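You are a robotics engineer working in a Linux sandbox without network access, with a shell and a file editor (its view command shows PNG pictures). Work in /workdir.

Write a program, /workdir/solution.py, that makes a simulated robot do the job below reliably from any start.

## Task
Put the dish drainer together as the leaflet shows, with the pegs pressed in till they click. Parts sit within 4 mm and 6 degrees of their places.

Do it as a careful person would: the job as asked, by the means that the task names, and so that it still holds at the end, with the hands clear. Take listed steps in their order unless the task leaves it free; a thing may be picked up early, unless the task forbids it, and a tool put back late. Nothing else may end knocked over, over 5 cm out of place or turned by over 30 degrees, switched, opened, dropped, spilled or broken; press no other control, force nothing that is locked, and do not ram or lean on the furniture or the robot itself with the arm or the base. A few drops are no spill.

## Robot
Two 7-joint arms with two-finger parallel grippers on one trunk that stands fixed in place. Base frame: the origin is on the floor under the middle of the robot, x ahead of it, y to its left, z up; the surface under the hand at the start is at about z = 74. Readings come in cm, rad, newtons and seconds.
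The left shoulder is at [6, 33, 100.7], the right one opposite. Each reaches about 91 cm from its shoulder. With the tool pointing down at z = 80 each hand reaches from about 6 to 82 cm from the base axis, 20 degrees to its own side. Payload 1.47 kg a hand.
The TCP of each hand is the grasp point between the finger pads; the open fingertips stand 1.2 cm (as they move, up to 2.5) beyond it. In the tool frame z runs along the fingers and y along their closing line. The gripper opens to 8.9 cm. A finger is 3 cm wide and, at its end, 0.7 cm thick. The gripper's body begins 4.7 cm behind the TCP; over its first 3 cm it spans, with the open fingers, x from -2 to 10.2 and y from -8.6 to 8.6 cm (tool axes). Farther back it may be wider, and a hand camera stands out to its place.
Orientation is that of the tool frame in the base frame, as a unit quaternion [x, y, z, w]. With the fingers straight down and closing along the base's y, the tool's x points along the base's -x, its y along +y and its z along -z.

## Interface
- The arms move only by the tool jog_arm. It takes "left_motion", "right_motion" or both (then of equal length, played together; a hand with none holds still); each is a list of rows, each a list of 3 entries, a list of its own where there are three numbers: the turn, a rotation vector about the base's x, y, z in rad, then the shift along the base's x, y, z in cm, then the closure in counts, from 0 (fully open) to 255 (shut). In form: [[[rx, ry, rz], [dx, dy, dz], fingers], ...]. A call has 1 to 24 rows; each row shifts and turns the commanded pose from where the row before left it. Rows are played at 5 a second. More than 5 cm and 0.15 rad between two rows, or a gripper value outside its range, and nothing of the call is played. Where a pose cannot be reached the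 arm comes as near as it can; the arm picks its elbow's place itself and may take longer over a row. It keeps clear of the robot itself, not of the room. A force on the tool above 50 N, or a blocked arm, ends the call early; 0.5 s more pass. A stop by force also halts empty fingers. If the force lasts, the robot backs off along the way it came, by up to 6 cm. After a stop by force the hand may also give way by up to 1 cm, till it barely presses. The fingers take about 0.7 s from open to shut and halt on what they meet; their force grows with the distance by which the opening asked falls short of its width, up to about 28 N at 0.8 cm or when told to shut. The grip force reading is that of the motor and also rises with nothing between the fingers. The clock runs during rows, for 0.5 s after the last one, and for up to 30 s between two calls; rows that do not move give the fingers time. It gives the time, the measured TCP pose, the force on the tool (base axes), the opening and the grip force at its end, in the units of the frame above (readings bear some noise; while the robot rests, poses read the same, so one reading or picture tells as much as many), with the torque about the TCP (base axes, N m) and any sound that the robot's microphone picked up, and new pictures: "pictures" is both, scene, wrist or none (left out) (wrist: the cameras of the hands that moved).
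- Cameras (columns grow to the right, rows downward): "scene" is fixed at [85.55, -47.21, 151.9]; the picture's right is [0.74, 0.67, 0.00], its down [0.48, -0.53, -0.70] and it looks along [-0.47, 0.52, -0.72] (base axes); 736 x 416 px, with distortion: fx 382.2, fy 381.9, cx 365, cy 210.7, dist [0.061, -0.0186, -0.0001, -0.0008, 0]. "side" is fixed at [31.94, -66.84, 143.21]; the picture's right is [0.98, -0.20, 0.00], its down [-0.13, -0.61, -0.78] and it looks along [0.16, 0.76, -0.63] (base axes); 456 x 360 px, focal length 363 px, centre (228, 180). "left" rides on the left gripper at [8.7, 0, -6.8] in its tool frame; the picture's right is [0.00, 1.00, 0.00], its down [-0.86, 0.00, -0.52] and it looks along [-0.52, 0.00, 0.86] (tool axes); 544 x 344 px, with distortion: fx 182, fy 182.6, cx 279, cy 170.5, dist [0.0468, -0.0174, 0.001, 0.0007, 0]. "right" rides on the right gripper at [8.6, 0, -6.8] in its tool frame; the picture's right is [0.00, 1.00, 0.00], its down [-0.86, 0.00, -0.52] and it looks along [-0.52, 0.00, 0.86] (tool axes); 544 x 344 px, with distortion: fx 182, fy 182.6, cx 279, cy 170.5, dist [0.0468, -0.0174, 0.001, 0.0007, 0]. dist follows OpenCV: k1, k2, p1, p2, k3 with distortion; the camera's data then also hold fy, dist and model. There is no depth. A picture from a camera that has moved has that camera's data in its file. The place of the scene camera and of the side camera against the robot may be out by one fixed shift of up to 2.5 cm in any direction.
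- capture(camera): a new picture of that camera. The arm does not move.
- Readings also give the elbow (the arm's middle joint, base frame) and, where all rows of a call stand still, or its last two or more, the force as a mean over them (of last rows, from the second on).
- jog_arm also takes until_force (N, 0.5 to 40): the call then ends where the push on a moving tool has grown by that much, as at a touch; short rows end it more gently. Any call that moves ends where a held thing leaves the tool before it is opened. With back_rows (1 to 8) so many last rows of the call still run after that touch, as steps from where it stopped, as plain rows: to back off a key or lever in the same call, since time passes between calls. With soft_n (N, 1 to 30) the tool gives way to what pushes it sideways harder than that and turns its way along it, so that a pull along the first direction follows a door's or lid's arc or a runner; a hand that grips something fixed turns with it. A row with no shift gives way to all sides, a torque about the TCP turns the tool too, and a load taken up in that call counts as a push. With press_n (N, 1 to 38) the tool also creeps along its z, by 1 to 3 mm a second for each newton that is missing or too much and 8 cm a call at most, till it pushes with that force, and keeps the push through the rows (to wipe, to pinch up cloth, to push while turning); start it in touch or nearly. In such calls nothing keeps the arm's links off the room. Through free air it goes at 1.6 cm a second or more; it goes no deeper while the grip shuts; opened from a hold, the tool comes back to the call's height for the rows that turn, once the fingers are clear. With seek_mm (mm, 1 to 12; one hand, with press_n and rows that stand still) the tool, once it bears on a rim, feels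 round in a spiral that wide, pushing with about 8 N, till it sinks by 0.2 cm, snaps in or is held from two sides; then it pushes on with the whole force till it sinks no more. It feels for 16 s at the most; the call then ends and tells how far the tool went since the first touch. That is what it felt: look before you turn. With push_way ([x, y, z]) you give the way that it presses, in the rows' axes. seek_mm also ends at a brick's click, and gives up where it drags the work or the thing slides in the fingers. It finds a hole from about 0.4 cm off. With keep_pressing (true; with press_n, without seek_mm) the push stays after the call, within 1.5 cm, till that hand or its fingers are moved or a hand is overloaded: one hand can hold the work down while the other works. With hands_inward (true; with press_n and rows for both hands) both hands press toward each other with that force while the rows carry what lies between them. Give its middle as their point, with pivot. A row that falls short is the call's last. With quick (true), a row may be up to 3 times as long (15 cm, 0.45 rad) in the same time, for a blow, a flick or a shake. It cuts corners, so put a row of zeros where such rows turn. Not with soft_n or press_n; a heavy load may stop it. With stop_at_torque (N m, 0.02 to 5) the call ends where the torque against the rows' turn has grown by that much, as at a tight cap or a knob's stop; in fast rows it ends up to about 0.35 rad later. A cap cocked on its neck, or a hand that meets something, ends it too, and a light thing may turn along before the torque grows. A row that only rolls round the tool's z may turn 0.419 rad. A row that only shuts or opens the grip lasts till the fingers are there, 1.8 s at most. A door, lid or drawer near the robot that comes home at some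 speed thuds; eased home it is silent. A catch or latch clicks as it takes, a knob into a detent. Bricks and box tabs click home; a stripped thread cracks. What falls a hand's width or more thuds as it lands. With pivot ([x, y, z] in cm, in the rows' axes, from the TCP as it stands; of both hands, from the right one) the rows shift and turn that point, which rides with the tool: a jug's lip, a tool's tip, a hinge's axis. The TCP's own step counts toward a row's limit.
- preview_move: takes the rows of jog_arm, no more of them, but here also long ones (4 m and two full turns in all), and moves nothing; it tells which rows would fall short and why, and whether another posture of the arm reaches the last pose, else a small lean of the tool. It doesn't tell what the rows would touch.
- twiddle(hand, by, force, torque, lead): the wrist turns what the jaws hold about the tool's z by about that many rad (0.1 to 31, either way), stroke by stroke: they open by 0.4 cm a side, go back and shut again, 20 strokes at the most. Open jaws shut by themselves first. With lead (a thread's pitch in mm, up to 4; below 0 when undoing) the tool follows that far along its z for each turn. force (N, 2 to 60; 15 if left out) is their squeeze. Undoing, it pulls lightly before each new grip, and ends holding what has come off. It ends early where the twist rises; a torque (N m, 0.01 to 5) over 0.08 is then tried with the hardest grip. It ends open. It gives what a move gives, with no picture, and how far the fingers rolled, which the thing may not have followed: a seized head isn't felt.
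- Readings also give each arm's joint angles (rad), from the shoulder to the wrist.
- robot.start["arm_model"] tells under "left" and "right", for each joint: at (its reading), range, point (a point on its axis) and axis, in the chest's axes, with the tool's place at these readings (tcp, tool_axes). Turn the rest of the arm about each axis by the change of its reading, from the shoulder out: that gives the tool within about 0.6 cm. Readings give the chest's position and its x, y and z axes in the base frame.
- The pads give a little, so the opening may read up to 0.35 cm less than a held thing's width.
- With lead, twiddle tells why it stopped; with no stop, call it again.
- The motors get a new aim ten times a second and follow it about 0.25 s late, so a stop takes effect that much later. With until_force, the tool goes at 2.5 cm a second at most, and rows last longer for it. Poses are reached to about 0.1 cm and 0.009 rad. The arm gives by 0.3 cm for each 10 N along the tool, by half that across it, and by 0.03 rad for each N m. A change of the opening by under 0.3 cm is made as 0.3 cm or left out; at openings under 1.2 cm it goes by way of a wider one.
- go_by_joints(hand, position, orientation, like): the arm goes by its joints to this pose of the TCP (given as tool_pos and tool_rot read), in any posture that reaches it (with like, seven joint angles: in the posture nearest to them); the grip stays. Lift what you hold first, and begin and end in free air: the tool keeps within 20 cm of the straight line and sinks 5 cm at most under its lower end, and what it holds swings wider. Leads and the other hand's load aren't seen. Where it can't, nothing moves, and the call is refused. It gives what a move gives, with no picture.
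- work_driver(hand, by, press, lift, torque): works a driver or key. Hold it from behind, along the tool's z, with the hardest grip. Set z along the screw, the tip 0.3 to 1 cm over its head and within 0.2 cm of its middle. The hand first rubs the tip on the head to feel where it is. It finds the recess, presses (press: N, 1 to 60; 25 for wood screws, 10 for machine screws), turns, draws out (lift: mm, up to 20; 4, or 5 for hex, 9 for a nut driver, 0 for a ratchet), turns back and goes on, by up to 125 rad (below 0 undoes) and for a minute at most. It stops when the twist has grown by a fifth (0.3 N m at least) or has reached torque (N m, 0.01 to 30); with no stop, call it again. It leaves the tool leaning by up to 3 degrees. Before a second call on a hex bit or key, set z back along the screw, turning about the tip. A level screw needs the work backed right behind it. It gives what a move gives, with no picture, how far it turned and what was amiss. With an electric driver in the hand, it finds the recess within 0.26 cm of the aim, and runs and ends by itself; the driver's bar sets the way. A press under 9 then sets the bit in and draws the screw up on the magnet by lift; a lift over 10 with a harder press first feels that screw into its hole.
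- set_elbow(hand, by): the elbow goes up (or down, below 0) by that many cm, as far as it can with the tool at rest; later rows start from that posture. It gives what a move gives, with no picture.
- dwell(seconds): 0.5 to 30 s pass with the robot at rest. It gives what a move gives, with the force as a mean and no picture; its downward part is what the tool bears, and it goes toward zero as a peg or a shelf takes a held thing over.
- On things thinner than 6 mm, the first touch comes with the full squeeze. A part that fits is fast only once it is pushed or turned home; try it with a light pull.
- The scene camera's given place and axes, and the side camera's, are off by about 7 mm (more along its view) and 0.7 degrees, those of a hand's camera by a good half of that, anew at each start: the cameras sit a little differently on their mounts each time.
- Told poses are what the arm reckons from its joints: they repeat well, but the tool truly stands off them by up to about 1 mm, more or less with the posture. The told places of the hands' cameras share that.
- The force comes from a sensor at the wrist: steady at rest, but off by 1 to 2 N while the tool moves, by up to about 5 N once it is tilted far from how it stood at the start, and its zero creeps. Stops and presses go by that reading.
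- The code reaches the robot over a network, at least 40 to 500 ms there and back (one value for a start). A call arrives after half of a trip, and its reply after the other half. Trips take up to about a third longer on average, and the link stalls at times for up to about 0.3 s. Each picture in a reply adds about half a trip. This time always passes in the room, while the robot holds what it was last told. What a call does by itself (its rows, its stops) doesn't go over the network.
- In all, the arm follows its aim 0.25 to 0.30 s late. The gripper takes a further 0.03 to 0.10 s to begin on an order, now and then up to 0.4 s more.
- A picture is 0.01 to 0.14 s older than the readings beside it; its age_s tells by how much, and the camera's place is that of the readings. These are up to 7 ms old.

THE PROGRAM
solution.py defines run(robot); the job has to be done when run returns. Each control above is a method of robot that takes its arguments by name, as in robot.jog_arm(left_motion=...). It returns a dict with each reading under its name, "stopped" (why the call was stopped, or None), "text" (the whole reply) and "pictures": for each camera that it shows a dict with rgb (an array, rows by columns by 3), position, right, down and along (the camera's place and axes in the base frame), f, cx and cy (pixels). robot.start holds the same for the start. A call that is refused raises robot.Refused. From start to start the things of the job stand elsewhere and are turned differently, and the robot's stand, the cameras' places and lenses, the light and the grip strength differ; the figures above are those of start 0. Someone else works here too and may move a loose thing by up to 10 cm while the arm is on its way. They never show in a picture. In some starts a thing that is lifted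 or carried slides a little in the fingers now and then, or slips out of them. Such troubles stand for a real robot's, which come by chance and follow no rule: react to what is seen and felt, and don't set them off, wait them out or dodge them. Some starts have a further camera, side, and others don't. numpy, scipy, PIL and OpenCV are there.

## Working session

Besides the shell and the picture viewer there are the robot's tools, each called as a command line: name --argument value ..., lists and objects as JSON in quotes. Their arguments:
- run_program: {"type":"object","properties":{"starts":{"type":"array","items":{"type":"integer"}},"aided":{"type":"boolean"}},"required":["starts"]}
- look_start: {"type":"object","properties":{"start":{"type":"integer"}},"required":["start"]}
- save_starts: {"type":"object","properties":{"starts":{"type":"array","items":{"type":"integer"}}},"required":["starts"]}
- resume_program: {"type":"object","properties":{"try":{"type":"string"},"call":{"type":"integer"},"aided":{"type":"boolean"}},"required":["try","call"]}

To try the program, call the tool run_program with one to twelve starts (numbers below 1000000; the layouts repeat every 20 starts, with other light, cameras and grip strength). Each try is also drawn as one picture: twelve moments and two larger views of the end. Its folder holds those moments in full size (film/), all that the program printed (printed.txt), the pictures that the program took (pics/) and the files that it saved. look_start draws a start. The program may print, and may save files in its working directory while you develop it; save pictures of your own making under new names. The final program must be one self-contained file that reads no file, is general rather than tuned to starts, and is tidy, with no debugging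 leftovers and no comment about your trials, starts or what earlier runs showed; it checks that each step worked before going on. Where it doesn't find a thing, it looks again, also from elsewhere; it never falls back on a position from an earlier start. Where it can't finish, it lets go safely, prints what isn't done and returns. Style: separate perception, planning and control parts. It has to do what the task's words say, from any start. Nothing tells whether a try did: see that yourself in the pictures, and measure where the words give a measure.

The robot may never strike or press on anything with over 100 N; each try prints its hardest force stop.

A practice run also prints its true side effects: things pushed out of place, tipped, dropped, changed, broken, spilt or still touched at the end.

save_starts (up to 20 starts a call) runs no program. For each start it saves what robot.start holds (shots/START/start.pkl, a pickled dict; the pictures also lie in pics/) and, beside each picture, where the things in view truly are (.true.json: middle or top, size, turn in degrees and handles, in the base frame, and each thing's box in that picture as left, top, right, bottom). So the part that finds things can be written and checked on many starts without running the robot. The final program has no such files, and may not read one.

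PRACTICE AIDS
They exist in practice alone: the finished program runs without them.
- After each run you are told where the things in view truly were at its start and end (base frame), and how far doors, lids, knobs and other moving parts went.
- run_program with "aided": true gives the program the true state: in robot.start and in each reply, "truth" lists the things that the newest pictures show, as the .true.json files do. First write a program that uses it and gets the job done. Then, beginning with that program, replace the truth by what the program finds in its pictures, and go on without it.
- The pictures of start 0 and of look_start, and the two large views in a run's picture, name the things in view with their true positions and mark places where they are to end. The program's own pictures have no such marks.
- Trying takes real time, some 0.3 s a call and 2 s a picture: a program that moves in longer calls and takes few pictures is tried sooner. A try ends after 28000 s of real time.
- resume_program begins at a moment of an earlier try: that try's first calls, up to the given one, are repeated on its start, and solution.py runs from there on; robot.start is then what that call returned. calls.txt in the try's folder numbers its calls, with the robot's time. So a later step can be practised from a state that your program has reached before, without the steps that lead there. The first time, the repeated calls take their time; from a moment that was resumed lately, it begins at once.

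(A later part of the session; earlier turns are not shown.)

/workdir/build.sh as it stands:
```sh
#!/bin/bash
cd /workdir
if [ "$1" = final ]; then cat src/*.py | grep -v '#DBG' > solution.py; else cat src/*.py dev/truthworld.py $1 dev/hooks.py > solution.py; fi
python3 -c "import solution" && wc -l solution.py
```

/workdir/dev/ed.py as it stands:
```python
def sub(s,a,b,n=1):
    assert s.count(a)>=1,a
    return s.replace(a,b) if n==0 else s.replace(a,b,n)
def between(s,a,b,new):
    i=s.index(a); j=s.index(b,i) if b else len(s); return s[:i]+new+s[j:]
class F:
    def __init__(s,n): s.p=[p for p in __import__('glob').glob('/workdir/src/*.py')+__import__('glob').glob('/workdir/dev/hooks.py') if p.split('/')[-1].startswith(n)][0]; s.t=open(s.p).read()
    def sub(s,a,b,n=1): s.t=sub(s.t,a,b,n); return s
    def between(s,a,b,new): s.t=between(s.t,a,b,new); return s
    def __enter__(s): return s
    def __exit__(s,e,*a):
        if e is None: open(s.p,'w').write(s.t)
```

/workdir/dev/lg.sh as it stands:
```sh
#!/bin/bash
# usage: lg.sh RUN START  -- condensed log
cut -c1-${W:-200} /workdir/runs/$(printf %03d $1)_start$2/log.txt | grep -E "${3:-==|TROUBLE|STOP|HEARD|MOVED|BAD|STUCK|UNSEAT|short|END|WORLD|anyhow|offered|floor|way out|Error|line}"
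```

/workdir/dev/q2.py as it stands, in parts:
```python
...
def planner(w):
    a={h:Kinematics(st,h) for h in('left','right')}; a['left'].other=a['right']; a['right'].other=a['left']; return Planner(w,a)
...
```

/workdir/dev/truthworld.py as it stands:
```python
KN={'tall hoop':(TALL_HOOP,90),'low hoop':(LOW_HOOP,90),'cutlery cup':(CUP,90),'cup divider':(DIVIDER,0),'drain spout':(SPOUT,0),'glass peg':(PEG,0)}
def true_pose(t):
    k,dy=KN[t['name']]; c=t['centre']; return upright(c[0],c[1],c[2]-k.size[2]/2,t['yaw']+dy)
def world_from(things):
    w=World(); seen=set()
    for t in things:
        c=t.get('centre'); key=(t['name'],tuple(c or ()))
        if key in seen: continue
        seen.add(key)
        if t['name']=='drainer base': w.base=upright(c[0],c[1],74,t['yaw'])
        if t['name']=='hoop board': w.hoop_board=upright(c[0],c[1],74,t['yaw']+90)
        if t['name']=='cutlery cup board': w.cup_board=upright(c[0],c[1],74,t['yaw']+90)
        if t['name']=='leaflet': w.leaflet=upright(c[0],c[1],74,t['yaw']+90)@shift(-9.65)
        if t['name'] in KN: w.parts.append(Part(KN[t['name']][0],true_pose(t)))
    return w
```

```bash
cd /workdir/dev; W=170 ./lg.sh 40 201 '==|floor|TROUBLE|offered|END|STOP|BAD|way out'
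```

```text
TROUBLE  the tall hoop can't be brought to its place call 0
TROUBLE Rclose the tall hoop can't be brought to its place call 128
== 1tal_ right cost 5.1 lean 15 w 0.6 at [-5.5  0.   0.3] fitting False aside False t 931.3 call 258
 floor 0.021 [-0.1  0.1 -0.1]
 held lift 0.6 prior T d=[-0.09 -1.07  0.05] yaw=68.5 tilt=93/90.8 BAD 14/27 -> T d=[-0.02 -1.1   0.05] yaw=68.6 tilt=93/91.1 BAD
== hand over to left cost 0.6 fitting True w 0.6 at [0.  0.  9.5] leans 54 54 call 297
 offered 3 102 105 29 2.697 T d=[ 0.14  0.05 -0.04] yaw=-10.4 tilt=36/34.7
TROUBLE 1tal_give the tall hoop has shifted in the right hand call 309
== hand over to left cost 0.3 fitting True w 0.6 at [0.  0.  9.5] leans 55 55 call 309
 offered 3 118 124 1 0.166 T d=[ 0.06 -0.04 -0.09] yaw=-15.9 tilt=45/44.3
 offered 4 156 163 1 0.066 T d=[ 0.05 -0.04 -0.08] yaw=-16.1 tilt=45/44.6
 offered 5 189 198 1 0.051 T d=[ 0.04 -0.03 -0.1 ] yaw=-16.3 tilt=45/44.8
  STOP 331 hover stopped in row 12 (left hand): the held thing left the tool; the commanded pose is now the measured one 0.0 1.79 [49.95, 4.67, 99.05] [23.98, -51.99, 107
TROUBLE 1tal_Rhover the tall hoop slipped out of the fingers call 331
 anyhow tall hoop [(37, 130), (38, 127), (25, 131), (32, 141), (44, 130), (36, 130)] T d=[-36.6  -35.99 -14.66] yaw=-24.2 tilt=0/21.6 BAD
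 anyhow tall hoop [(52, 146), (26, 107), (18, 106), (24, 105), (21, 106), (23, 127)] T d=[ 8.68 22.09 20.93] yaw=-8.0 tilt=0/42.0 BAD
 anyhow tall hoop [(46, 189), (29, 72), (48, 160), (24, 165), (33, 168), (56, 246)] T d=[ -6.17  -7.78 -35.75] yaw=29.5 tilt=0/83.7 BAD
 anyhow tall hoop [(36, 137), (40, 91), (57, 150), (56, 138), (26, 172), (33, 80)] T d=[31.04 -5.48 -1.14] yaw=-80.1 tilt=0/152.4 BAD
 anyhow tall hoop [(34, 134), (28, 146), (21, 107), (36, 121), (33, 140), (32, 122)] T d=[ 32.42 -45.39 -13.33] yaw=54.4 tilt=0/19.6 BAD
 anyhow tall hoop [(22, 54), (9, 23), (17, 63), (9, 20), (9, 23), (19, 49)] T d=[0.11 0.7  0.13] yaw=0.3 tilt=0/16.5 BAD
 anyhow tall hoop [(64, 176), (64, 176), (64, 193), (60, 193), (69, 204), (63, 192)] T d=[-31.9  -22.2   -2.32] yaw=40.7 tilt=0/62.2 BAD
 anyhow tall hoop [(113, 170), (122, 198), (125, 205), (32, 116), (106, 197), (51, 137)] T d=[ -1.72 -58.12 -57.14] yaw=1.3 tilt=0/136.9 BAD
 anyhow tall hoop [(157, 296), (167, 294), (172, 299), (179, 296), (166, 319), (182, 297)] T d=[-2.49 76.13  6.11] yaw=-0.0 tilt=0/174.1 BAD
 anyhow tall hoop [(34, 129), (32, 108), (23, 95), (24, 123), (99, 257), (23, 94)] T d=[ 14.81  -1.81 -81.97] yaw=69.7 tilt=90/0.2 BAD
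 anyhow tall hoop [(0, 0), (35, 257), (49, 241), (43, 257), (45, 264), (28, 259)] T d=[18.05 23.34  0.48] yaw=82.6 tilt=0/106.7 BAD
 anyhow tall hoop [(54, 249), (56, 255), (56, 270), (59, 257), (69, 264), (54, 253)] T d=[ 20.28 -29.97  -6.16] yaw=-13.9 tilt=0/61.7 BAD
 anyhow tall hoop [(172, 312), (177, 307), (191, 309), (157, 273), (174, 306), (172, 295)] T d=[  3.01 -76.12   5.92] yaw=0.1 tilt=0/174.2 BAD
 anyhow tall hoop [(158, 312), (169, 327), (174, 326), (165, 312), (133, 325), (152, 318)] T d=[  1.75 -75.52  14.45] yaw=0.3 tilt=0/168.1 BAD
 anyhow tall hoop [(130, 237), (136, 274), (136, 243), (126, 247), (135, 285), (32, 108)] T d=[33.53 71.02 15.52] yaw=82.4 tilt=0/94.4 BAD
 anyhow tall hoop [(51, 259), (45, 278), (54, 283), (73, 266), (68, 237), (59, 230)] T d=[-26.77 -19.58  69.28] yaw=-14.1 tilt=0/95.4 BAD
== 1tal_ left cost 0.3 lean 20 w 0.6 at [0.  0.  9.5] fitting True aside False t 1415.4 call 585
  STOP 600 lift stopped in row 5 (left hand): the held thing left the tool; the commanded pose is now the measured one 0.0 1.79 [56.68, 34.34, 88.59] [24.01, -52.05, 108.
TROUBLE 1tal_lift the tall hoop slipped out of the fingers call 600
 anyhow tall hoop [(0, 0), (20, 88), (5, 14), (29, 119), (3, 12), (4, 47)] T d=[ 20.57 -11.49   0.85] yaw=18.2 tilt=4/13.8 BAD
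 anyhow tall hoop [(16, 109), (23, 107), (27, 119), (0, 0), (36, 124), (31, 112)] T d=[15.67  9.23 -5.79] yaw=-86.3 tilt=0/127.1 BAD
 anyhow tall hoop [(43, 70), (8, 20), (56, 99), (24, 46), (47, 148), (39, 138)] T d=[0.24 2.39 3.33] yaw=8.1 tilt=4/55.1 BAD
 anyhow tall hoop [(0, 0), (0, 0), (28, 87), (2, 4), (21, 156), (53, 155)] T d=[-0.05 -1.46 -0.33] yaw=-1.3 tilt=4/9.6 BAD
 anyhow tall hoop [(0, 0), (31, 101), (0, 0), (26, 134), (0, 0), (77, 131)] T d=[-26.29   4.21   1.66] yaw=-74.8 tilt=4/88.9 BAD
 anyhow tall hoop [(36, 167), (29, 149), (25, 105), (18, 119), (36, 172), (30, 87)] T d=[-27.28   5.02  -1.59] yaw=-81.1 tilt=4/78.2 BAD
 anyhow tall hoop [(51, 159), (42, 153), (39, 192), (45, 153), (43, 188), (53, 162)] T d=[-16.8   16.79  -7.34] yaw=-69.3 tilt=0/61.6 BAD
 anyhow tall hoop [(74, 258), (99, 254), (117, 264), (71, 262), (56, 256), (33, 251)] T d=[-22.22 -36.27   9.71] yaw=-40.5 tilt=4/121.0 BAD
 anyhow tall hoop [(76, 233), (90, 238), (76, 225), (96, 246), (82, 230), (92, 222)] T d=[-23.58  35.77  -2.2 ] yaw=45.6 tilt=4/128.8 BAD
 anyhow tall hoop [(26, 70), (19, 178), (39, 99), (30, 136), (42, 154), (39, 181)] T d=[-27.95   2.45   1.67] yaw=-73.7 tilt=4/95.4 BAD
 anyhow tall hoop [(12, 71), (17, 79), (54, 174), (26, 135), (17, 39), (26, 68)] T d=[35.64 -9.14 -3.82] yaw=-74.4 tilt=0/170.2 BAD
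 anyhow tall hoop [(33, 150), (37, 214), (44, 198), (48, 195), (51, 194), (52, 204)] T d=[-45.69 -29.88 -31.64] yaw=-24.2 tilt=4/29.6 BAD
 anyhow tall hoop [(27, 153), (88, 224), (50, 174), (20, 143), (50, 197), (55, 200)] T d=[ 13.92 -23.   -62.3 ] yaw=-14.0 tilt=0/85.4 BAD
 anyhow tall hoop [(59, 129), (74, 161), (0, 0), (17, 66), (58, 139), (2, 7)] T d=[ 64.73 -14.98  -9.09] yaw=-85.2 tilt=0/6.2 BAD
 anyhow tall hoop [(84, 253), (67, 150), (90, 250), (89, 256), (69, 150), (77, 234)] T d=[ -7.58 -31.25 -64.81] yaw=-89.4 tilt=0/94.5 BAD
 anyhow tall hoop [(59, 197), (48, 183), (49, 197), (49, 158), (64, 254), (39, 104)] T d=[ -2.4  -20.98 -64.52] yaw=-4.9 tilt=0/90.4 BAD
 anyhow tall hoop [(86, 182), (179, 325), (92, 188), (170, 326), (168, 321), (96, 183)] T d=[-2.2  75.41 -6.85] yaw=-0.0 tilt=0/175.8 BAD
 anyhow tall hoop [(159, 311), (168, 338), (173, 326), (154, 325), (177, 324), (160, 331)] T d=[  0.84 -66.08 -33.5 ] yaw=0.2 tilt=0/154.5 BAD
 anyhow tall hoop [(145, 211), (133, 212), (143, 239), (136, 207), (138, 249), (137, 236)] T d=[-19.41  61.73  45.09] yaw=-75.4 tilt=90/130.1 BAD
 anyhow tall hoop [(67, 287), (84, 285), (92, 304), (95, 301), (66, 292), (66, 286)] T d=[-19.22 -38.19 -70.8 ] yaw=3.4 tilt=90/24.3 BAD
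== 1tal_ left cost 0.2 lean 23 w 0.6 at [0.  0.  9.5] fitting True aside False t 1867.1 call 916
 held near 0.52 prior T d=[ 0.03 -0.45  1.18] yaw=0.5 tilt=1/0.4 BAD | 22/38 [-0.1   0.07 -0.01] [0.8 0.3] | 24/57 [-0.11  0.08 -0.01] [0.8 0.4] | 47/55 [-0.02 -0.46  1.0
== straighten 0.1
== 2tal_ left cost 0.0 lean 20 w 0.6 at [0.  0.  9.5] fitting True aside False t 1965.5 call 984
== 3tal_ left cost 0.0 lean 20 w 0.6 at [0.  0.  9.5] fitting True aside False t 2024.1 call 1022
 held hover 0.57 prior T d=[ 0.01 -0.49  0.68] yaw=-0.1 tilt=3/0.3 BAD 29/38 -> T d=[-0.08 -0.52  0.7 ] yaw=-0.2 tilt=3/0.5 BAD
 held near 0.57 prior T d=[-0.07 -0.53  0.62] yaw=-0.7 tilt=3/0.2 BAD | 28/38 [-0.02 -0.02 -0.01] [-0.3  0.4] | 37/76 [-0.04 -0.03 -0.01] [-0.3  0.6] | 67/73 [-0.23 -0.42
 anyhow tall hoop [(54, 134), (20, 114), (62, 144), (0, 0), (35, 148), (32, 153)] T d=[-10.61  -8.69 -10.  ] yaw=63.7 tilt=0/132.4 BAD
 anyhow tall hoop [(55, 148), (66, 140), (82, 143), (70, 142), (66, 154), (39, 145)] T d=[12.35  2.27  0.96] yaw=-0.8 tilt=0/133.1 BAD
 anyhow tall hoop [(38, 172), (41, 164), (31, 110), (33, 146), (28, 159), (28, 104)] T d=[ 0.87 -3.09  8.79] yaw=28.2 tilt=0/94.0 BAD
 anyhow tall hoop [(40, 112), (11, 63), (8, 40), (1, 19), (17, 66), (12, 72)] T d=[ 3.92 -5.56 -2.43] yaw=51.2 tilt=0/136.5 BAD
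 anyhow tall hoop [(25, 136), (27, 132), (36, 133), (21, 106), (35, 151), (26, 121)] T d=[ 11.4   21.65 -25.85] yaw=-21.0 tilt=0/103.2 BAD
 anyhow tall hoop [(0, 5), (16, 36), (43, 170), (11, 115), (30, 105), (47, 82)] T d=[ 17.9    5.33 -12.48] yaw=-3.0 tilt=0/88.4 BAD
 anyhow tall hoop [(25, 112), (17, 149), (15, 135), (12, 173), (8, 144), (38, 128)] T d=[ 10.14   3.61 -21.73] yaw=-15.3 tilt=0/81.7 BAD
 anyhow tall hoop [(118, 161), (120, 186), (24, 104), (115, 203), (55, 224), (59, 177)] T d=[-12.51 -39.85 -47.39] yaw=70.6 tilt=0/133.0 BAD
 anyhow tall hoop [(176, 297), (155, 294), (173, 294), (166, 300), (155, 296), (192, 335)] T d=[-14.83 -55.6    3.44] yaw=75.1 tilt=0/174.8 BAD
 anyhow tall hoop [(55, 158), (52, 164), (48, 166), (52, 161), (50, 147), (61, 160)] T d=[ 34.51 -27.02 -23.42] yaw=-87.3 tilt=0/27.4 BAD
 anyhow tall hoop [(25, 131), (34, 116), (32, 107), (27, 96), (29, 120), (31, 117)] T d=[ -1.98 -15.86  20.77] yaw=73.0 tilt=0/66.6 BAD
 anyhow tall hoop [(31, 253), (39, 249), (42, 260), (41, 249), (29, 251), (81, 249)] T d=[ 57.43 -37.32  12.98] yaw=-26.7 tilt=0/13.3 BAD
 anyhow tall hoop [(163, 293), (181, 308), (169, 314), (175, 300), (177, 305), (174, 316)] T d=[-13.37 -55.04  12.12] yaw=75.2 tilt=0/165.9 BAD
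 anyhow tall hoop [(164, 313), (171, 326), (162, 326), (179, 322), (175, 312), (177, 310)] T d=[-15.94 -54.56  14.72] yaw=75.5 tilt=0/163.5 BAD
 anyhow tall hoop [(73, 224), (47, 221), (47, 219), (48, 216), (59, 236), (99, 253)] T d=[ 20.46 -38.79  -9.22] yaw=6.1 tilt=0/136.9 BAD
 anyhow tall hoop [(92, 267), (146, 274), (163, 275), (105, 278), (83, 255), (92, 279)] T d=[ -1.32 -52.47  22.44] yaw=77.3 tilt=0/155.0 BAD
 anyhow tall hoop [(58, 204), (42, 192), (49, 185), (43, 206), (60, 197), (46, 213)] T d=[  2.59 -26.67  45.17] yaw=-12.7 tilt=0/94.1 BAD
TROUBLE 3tal_close the tall hoop wasn't found call 1341
 anyhow tall hoop [(56, 126), (47, 145), (43, 168), (54, 189), (64, 138), (16, 73)] T d=[ 11.41 -48.19  14.31] yaw=-7.5 tilt=0/93.4 BAD
 anyhow tall hoop [(93, 215), (53, 193), (49, 199), (61, 156), (31, 188), (50, 199)] T d=[-13.55   5.72 -41.64] yaw=39.1 tilt=0/75.7 BAD
 anyhow tall hoop [(56, 161), (104, 248), (102, 241), (87, 254), (56, 235), (104, 243)] T d=[34.51 38.41  1.26] yaw=-6.6 tilt=0/127.4 BAD
 anyhow tall hoop [(15, 37), (19, 55), (21, 82), (42, 147), (55, 118), (25, 134)] T d=[ -5.19  -0.31 -43.69] yaw=-46.6 tilt=0/95.2 BAD
 anyhow tall hoop [(0, 0), (9, 90), (12, 39), (53, 165), (18, 44), (59, 223)] T d=[-8.2   0.54  0.97] yaw=0.3 tilt=0/89.1 BAD
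 anyhow tall hoop [(42, 123), (29, 147), (40, 161), (35, 165), (33, 176), (35, 138)] T d=[  3.94  -2.31 -44.25] yaw=-45.5 tilt=0/84.0 BAD
 anyhow tall hoop [(0, 0), (35, 178), (39, 163), (31, 151), (36, 165), (54, 170)] T d=[-24.67  20.34 -20.35] yaw=59.9 tilt=0/79.2 BAD
 anyhow tall hoop [(92, 239), (89, 231), (85, 247), (99, 238), (45, 238), (97, 235)] T d=[-27.97  -7.6  -48.41] yaw=-28.8 tilt=0/118.4 BAD
 anyhow tall hoop [(47, 135), (26, 139), (11, 148), (20, 121), (26, 121), (16, 147)] T d=[  4.67 -18.08  14.27] yaw=-77.2 tilt=0/95.0 BAD
 anyhow tall hoop [(131, 204), (153, 233), (172, 317), (105, 210), (93, 194), (117, 202)] T d=[ 67.56   6.17 -32.9 ] yaw=-12.8 tilt=0/97.7 BAD
 anyhow tall hoop [(111, 226), (75, 219), (65, 228), (70, 221), (61, 201), (79, 226)] T d=[  1.62 -30.23  71.56] yaw=-47.0 tilt=0/90.5 BAD
 anyhow tall hoop [(15, 93), (25, 108), (46, 121), (32, 109), (25, 112), (20, 109)] T d=[ 1.81 10.86 -7.  ] yaw=-10.3 tilt=0/120.1 BAD
 anyhow tall hoop [(49, 221), (106, 236), (74, 230), (75, 236), (61, 224), (76, 222)] T d=[  6.31  36.43 -17.76] yaw=31.7 tilt=0/121.8 BAD
 anyhow tall hoop [(15, 52), (30, 88), (33, 98), (25, 51), (13, 35), (13, 57)] T d=[ 1.52  2.53 -0.39] yaw=3.0 tilt=0/98.4 BAD
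 anyhow tall hoop [(61, 158), (44, 161), (25, 122), (36, 163), (49, 157), (42, 158)] T d=[ 10.64 -41.11  38.89] yaw=74.4 tilt=0/48.2 BAD
 anyhow tall hoop [(81, 224), (87, 215), (85, 224), (72, 197), (70, 210), (93, 222)] T d=[-21.49  17.37 -35.47] yaw=-11.4 tilt=0/129.4 BAD
 anyhow tall hoop [(39, 154), (52, 158), (48, 150), (45, 144), (48, 157), (44, 172)] T d=[ 53.77 -30.69 -18.39] yaw=1.6 tilt=0/46.5 BAD
TROUBLE 3tal_Rsearch the tall hoop wasn't found call 1698
 anyhow tall hoop [(24, 143), (53, 212), (49, 192), (52, 117), (46, 125), (23, 127)] T d=[ 12.7  -47.72  12.17] yaw=-7.2 tilt=0/93.5 BAD
 anyhow tall hoop [(25, 130), (25, 128), (17, 146), (37, 131), (20, 113), (28, 128)] T d=[ 15.5  -31.77   1.27] yaw=-76.5 tilt=0/11.1 BAD
 anyhow tall hoop [(28, 102), (38, 126), (26, 122), (18, 83), (32, 101), (19, 93)] T d=[-22.25  15.16   4.85] yaw=-26.9 tilt=0/85.4 BAD
 anyhow tall hoop [(43, 131), (68, 146), (42, 126), (57, 164), (55, 145), (82, 147)] T d=[-12.35  -2.25   1.77] yaw=2.5 tilt=0/131.3 BAD
 anyhow tall hoop [(51, 269), (30, 129), (45, 215), (23, 118), (38, 161), (27, 149)] T d=[-10.46  -1.18   0.31] yaw=-9.1 tilt=0/135.9 BAD
 anyhow tall hoop [(120, 197), (113, 179), (117, 214), (45, 148), (42, 126), (59, 190)] T d=[-15.7  -43.56 -42.89] yaw=74.6 tilt=0/137.6 BAD
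 anyhow tall hoop [(172, 320), (155, 321), (180, 311), (188, 316), (177, 321), (185, 314)] T d=[-14.07 -55.56   8.2 ] yaw=74.7 tilt=0/170.3 BAD
 anyhow tall hoop [(38, 149), (19, 84), (11, 58), (10, 30), (11, 43), (9, 40)] T d=[-7.5   2.34  1.86] yaw=1.2 tilt=0/89.8 BAD
 anyhow tall hoop [(131, 249), (176, 271), (105, 276), (42, 128), (81, 265), (136, 254)] T d=[ 0.71 51.71 24.49] yaw=76.6 tilt=0/152.6 BAD
 anyhow tall hoop [(61, 224), (59, 201), (53, 215), (48, 204), (53, 209), (36, 189)] T d=[53.73  1.93 -0.82] yaw=-8.3 tilt=0/3.2 BAD
 anyhow tall hoop [(11, 27), (14, 43), (34, 140), (54, 138), (44, 151), (43, 158)] T d=[ -9.48  -9.11 -11.33] yaw=59.1 tilt=0/132.9 BAD
 anyhow tall hoop [(167, 302), (194, 314), (179, 308), (182, 307), (185, 304), (179, 322)] T d=[-14.02 -55.61   3.53] yaw=75.0 tilt=0/174.7 BAD
 anyhow tall hoop [(175, 321), (161, 312), (157, 326), (179, 326), (175, 319), (162, 326)] T d=[13.76 54.95 -3.78] yaw=75.2 tilt=0/177.3 BAD
 anyhow tall hoop [(57, 141), (58, 131), (56, 139), (53, 151), (63, 145), (58, 143)] T d=[ 38.03 -21.28 -27.5 ] yaw=-82.9 tilt=0/34.5 BAD
 anyhow tall hoop [(39, 147), (36, 146), (33, 156), (23, 149), (32, 141), (25, 147)] T d=[ 24.39 -35.48 -15.26] yaw=-75.2 tilt=0/22.5 BAD
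 anyhow tall hoop [(52, 232), (93, 246), (83, 244), (65, 233), (55, 216), (48, 217)] T d=[-22.33  39.36  -9.2 ] yaw=3.5 tilt=0/133.4 BAD
 anyhow tall hoop [(31, 242), (43, 241), (44, 258), (36, 259), (40, 259), (38, 248)] T d=[ -6.51 -49.4   46.02] yaw=86.8 tilt=0/49.2 BAD
TROUBLE 3tal_RRsearch the tall hoop wasn't found call 2036
END t 3543.6 calls 2038 pics 698
```

```bash
cd /workdir; export OMP_NUM_THREADS=1; PYTHONPATH=dev python3 - <<'E'
from ed import F
with F('f_') as f:
    f.sub("self.planner.setbacks += 2      # the whole","self.planner.setbacks += 3      # the whole")
E
./build.sh final; head -30 solution.py; grep -n "#" solution.py | cut -c1-190 | sed 's/^\([0-9]*\):.*# /\1: /' ; python3 - <<'E'
import ast,re,collections
src=open('/workdir/solution.py').read(); t=ast.parse(src)
names=collections.Counter(re.findall(r'[A-Za-z_]\w*',src))
for n in ast.walk(t):
    if isinstance(n,(ast.FunctionDef,ast.ClassDef)) and names[n.name]<2 and n.name not in('run','__init__'): print('unused',n.name)
    if isinstance(n,ast.Name) and isinstance(n.ctx,ast.Store) and names[n.id]<2: print('unused var',n.id)
    if isinstance(n,ast.alias) and names[(n.asname or n.name).split('.')[0]]<2: print('unused import',n.name)
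print(max(map(len,src.splitlines())), sum(len(l)>140 for l in src.splitlines()))
E
python3 -m pyflakes solution.py 2>&1 | head
```

```text
2582 solution.py
"""Assembles the dish drainer in the leaflet's order: spout, tall hoops, low hoops, cup, divider, pegs.

Sections: geometry, the kit and the gripper (models), perception, planning, control, the job.
Lengths are in cm. A pose is a 4 x 4 matrix in the robot's base frame.
"""
import contextlib
import copy
import functools
import itertools
import math
from dataclasses import dataclass, field, replace

import cv2
import numpy as np
from scipy import ndimage
from scipy.spatial import cKDTree
from scipy.spatial.transform import Rotation


# ======================================================================================== geometry

UP = np.array([0.0, 0.0, 1.0])
inv = np.linalg.inv
norm = np.linalg.norm


def rotation(vector):
    return cv2.Rodrigues(np.asarray(vector, float))[0]


20: ======================================================================================== geometry
115: ========================================================================= the kit and the gripper
116: A part's frame has its origin in the middle of its underside, z up, and y the way the fingers close on it.
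121: what it looks like
122: along x, y, z
123: convex pieces whose union gives the outline
124: surface points, for clearance
125: points within the outline, for searching
126: turns about z that leave the part looking the same
127: how far it sinks from first meeting its seat till it is home
128: the point that goes between the pads for fitting it
129: between the pads there
130: how far the fingertips may pass that point, best first
131: (point, axis, width) wherever it can be gripped; the pads close along the axis,
132: or across it if the part is a round rod
139: of the cup and of the spout
219: The drainer's base: its x points to the end with the notch and the cup's collar.
229: The leaflet's steps: each part with its seat in the base's frame.
259: The light top faces of the rim and of the collar.
266: The two boards that the parts come on: x along the long side, pointing away from the robot.
276: The leaflet leans back from its foot; x points away from the robot.
286: the wrist joint stands off the tool's axis, to any side
327: its pose in the base's frame, once it is fitted
344: how high things that haven't been found yet may stand
416: ====================================================================================== perception
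418: where the base and the boards are sought
420: A hue is (greenness, warmth), made from ln green/red and ln green/blue. Sun and shade change the warmth alone.
435: its true pose in the frame of its told pose
436: hue and brightness of the table in its pictures
456: 1 where the picture is of use
557: ------------------------------------------------------------------------ fitting a model to pictures
563: in the model's frame
564: a pixel on the line; nan where none was found
565: across the line
566: in pixels
585: standard deviations of the turn and of the shift, in the model's frame
614: ---------------------------------------------------------------------------------------- the base
687: ------------------------------------------------------------------------------ the boards and parts
689: pixels between the samples of a profile
803: its spin doesn't show, so that stays as it was
862: its own weight doesn't draw a part that way
867: ----------------------------------------------------------------------------- searching the table
1097: a box fills much the same space whichever side is up
1104: ======================================================================================== planning
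1107: the elbow joint stays bent by more than this
1109: in front of the trunk, the wrist stays beyond this x
1110: what is looked at lies this many degrees above the picture's middle
1202: the same posture, by way of the shoulder's other solution
1291: of the part, between the pads
1292: of the part there
1294: the part can be put into its seat when it is held so
1295: the hand comes and goes along its fingers, and not from above
1319: of the fingers on their way to the part
1320: where the part is to go, or to be handed over
1325: a rolled hoop shows its legs to the camera
1326: also granted once a part is in the hand, which is never quite as it was planned
1327: kept under the fingertips till they feel their way down
1336: a finger that leans outward has to keep off the base's rim
1374: a thin edge holds only in the pads' corners
1789: ========================================================================================= control
1792: of a way through the air; the elbow is checked after each leg
1794: between the opening and the width of what is held
1840: the Kind of part that the hand holds, and its Hold
1909: a tool that is already there isn't moved by its joints
1927: away from the trunk and from the other arm
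1982: ========================================================================================= the job
1997: For the left hand, and mirrored for the right: the place looked at, the camera's azimuth and its slant.
2000: the places looked at in a search
2004: places where missing parts were last known to be
2006: between the working hand's and the watching hand's camera on where the base is
2277: for one step
2356: the whole table has been searched
2393: the fingertips reach farther as they shut
2506: it stops short of the target till it is pressed
unused __post_init__
153 24
python3.13: No module named pyflakes
```

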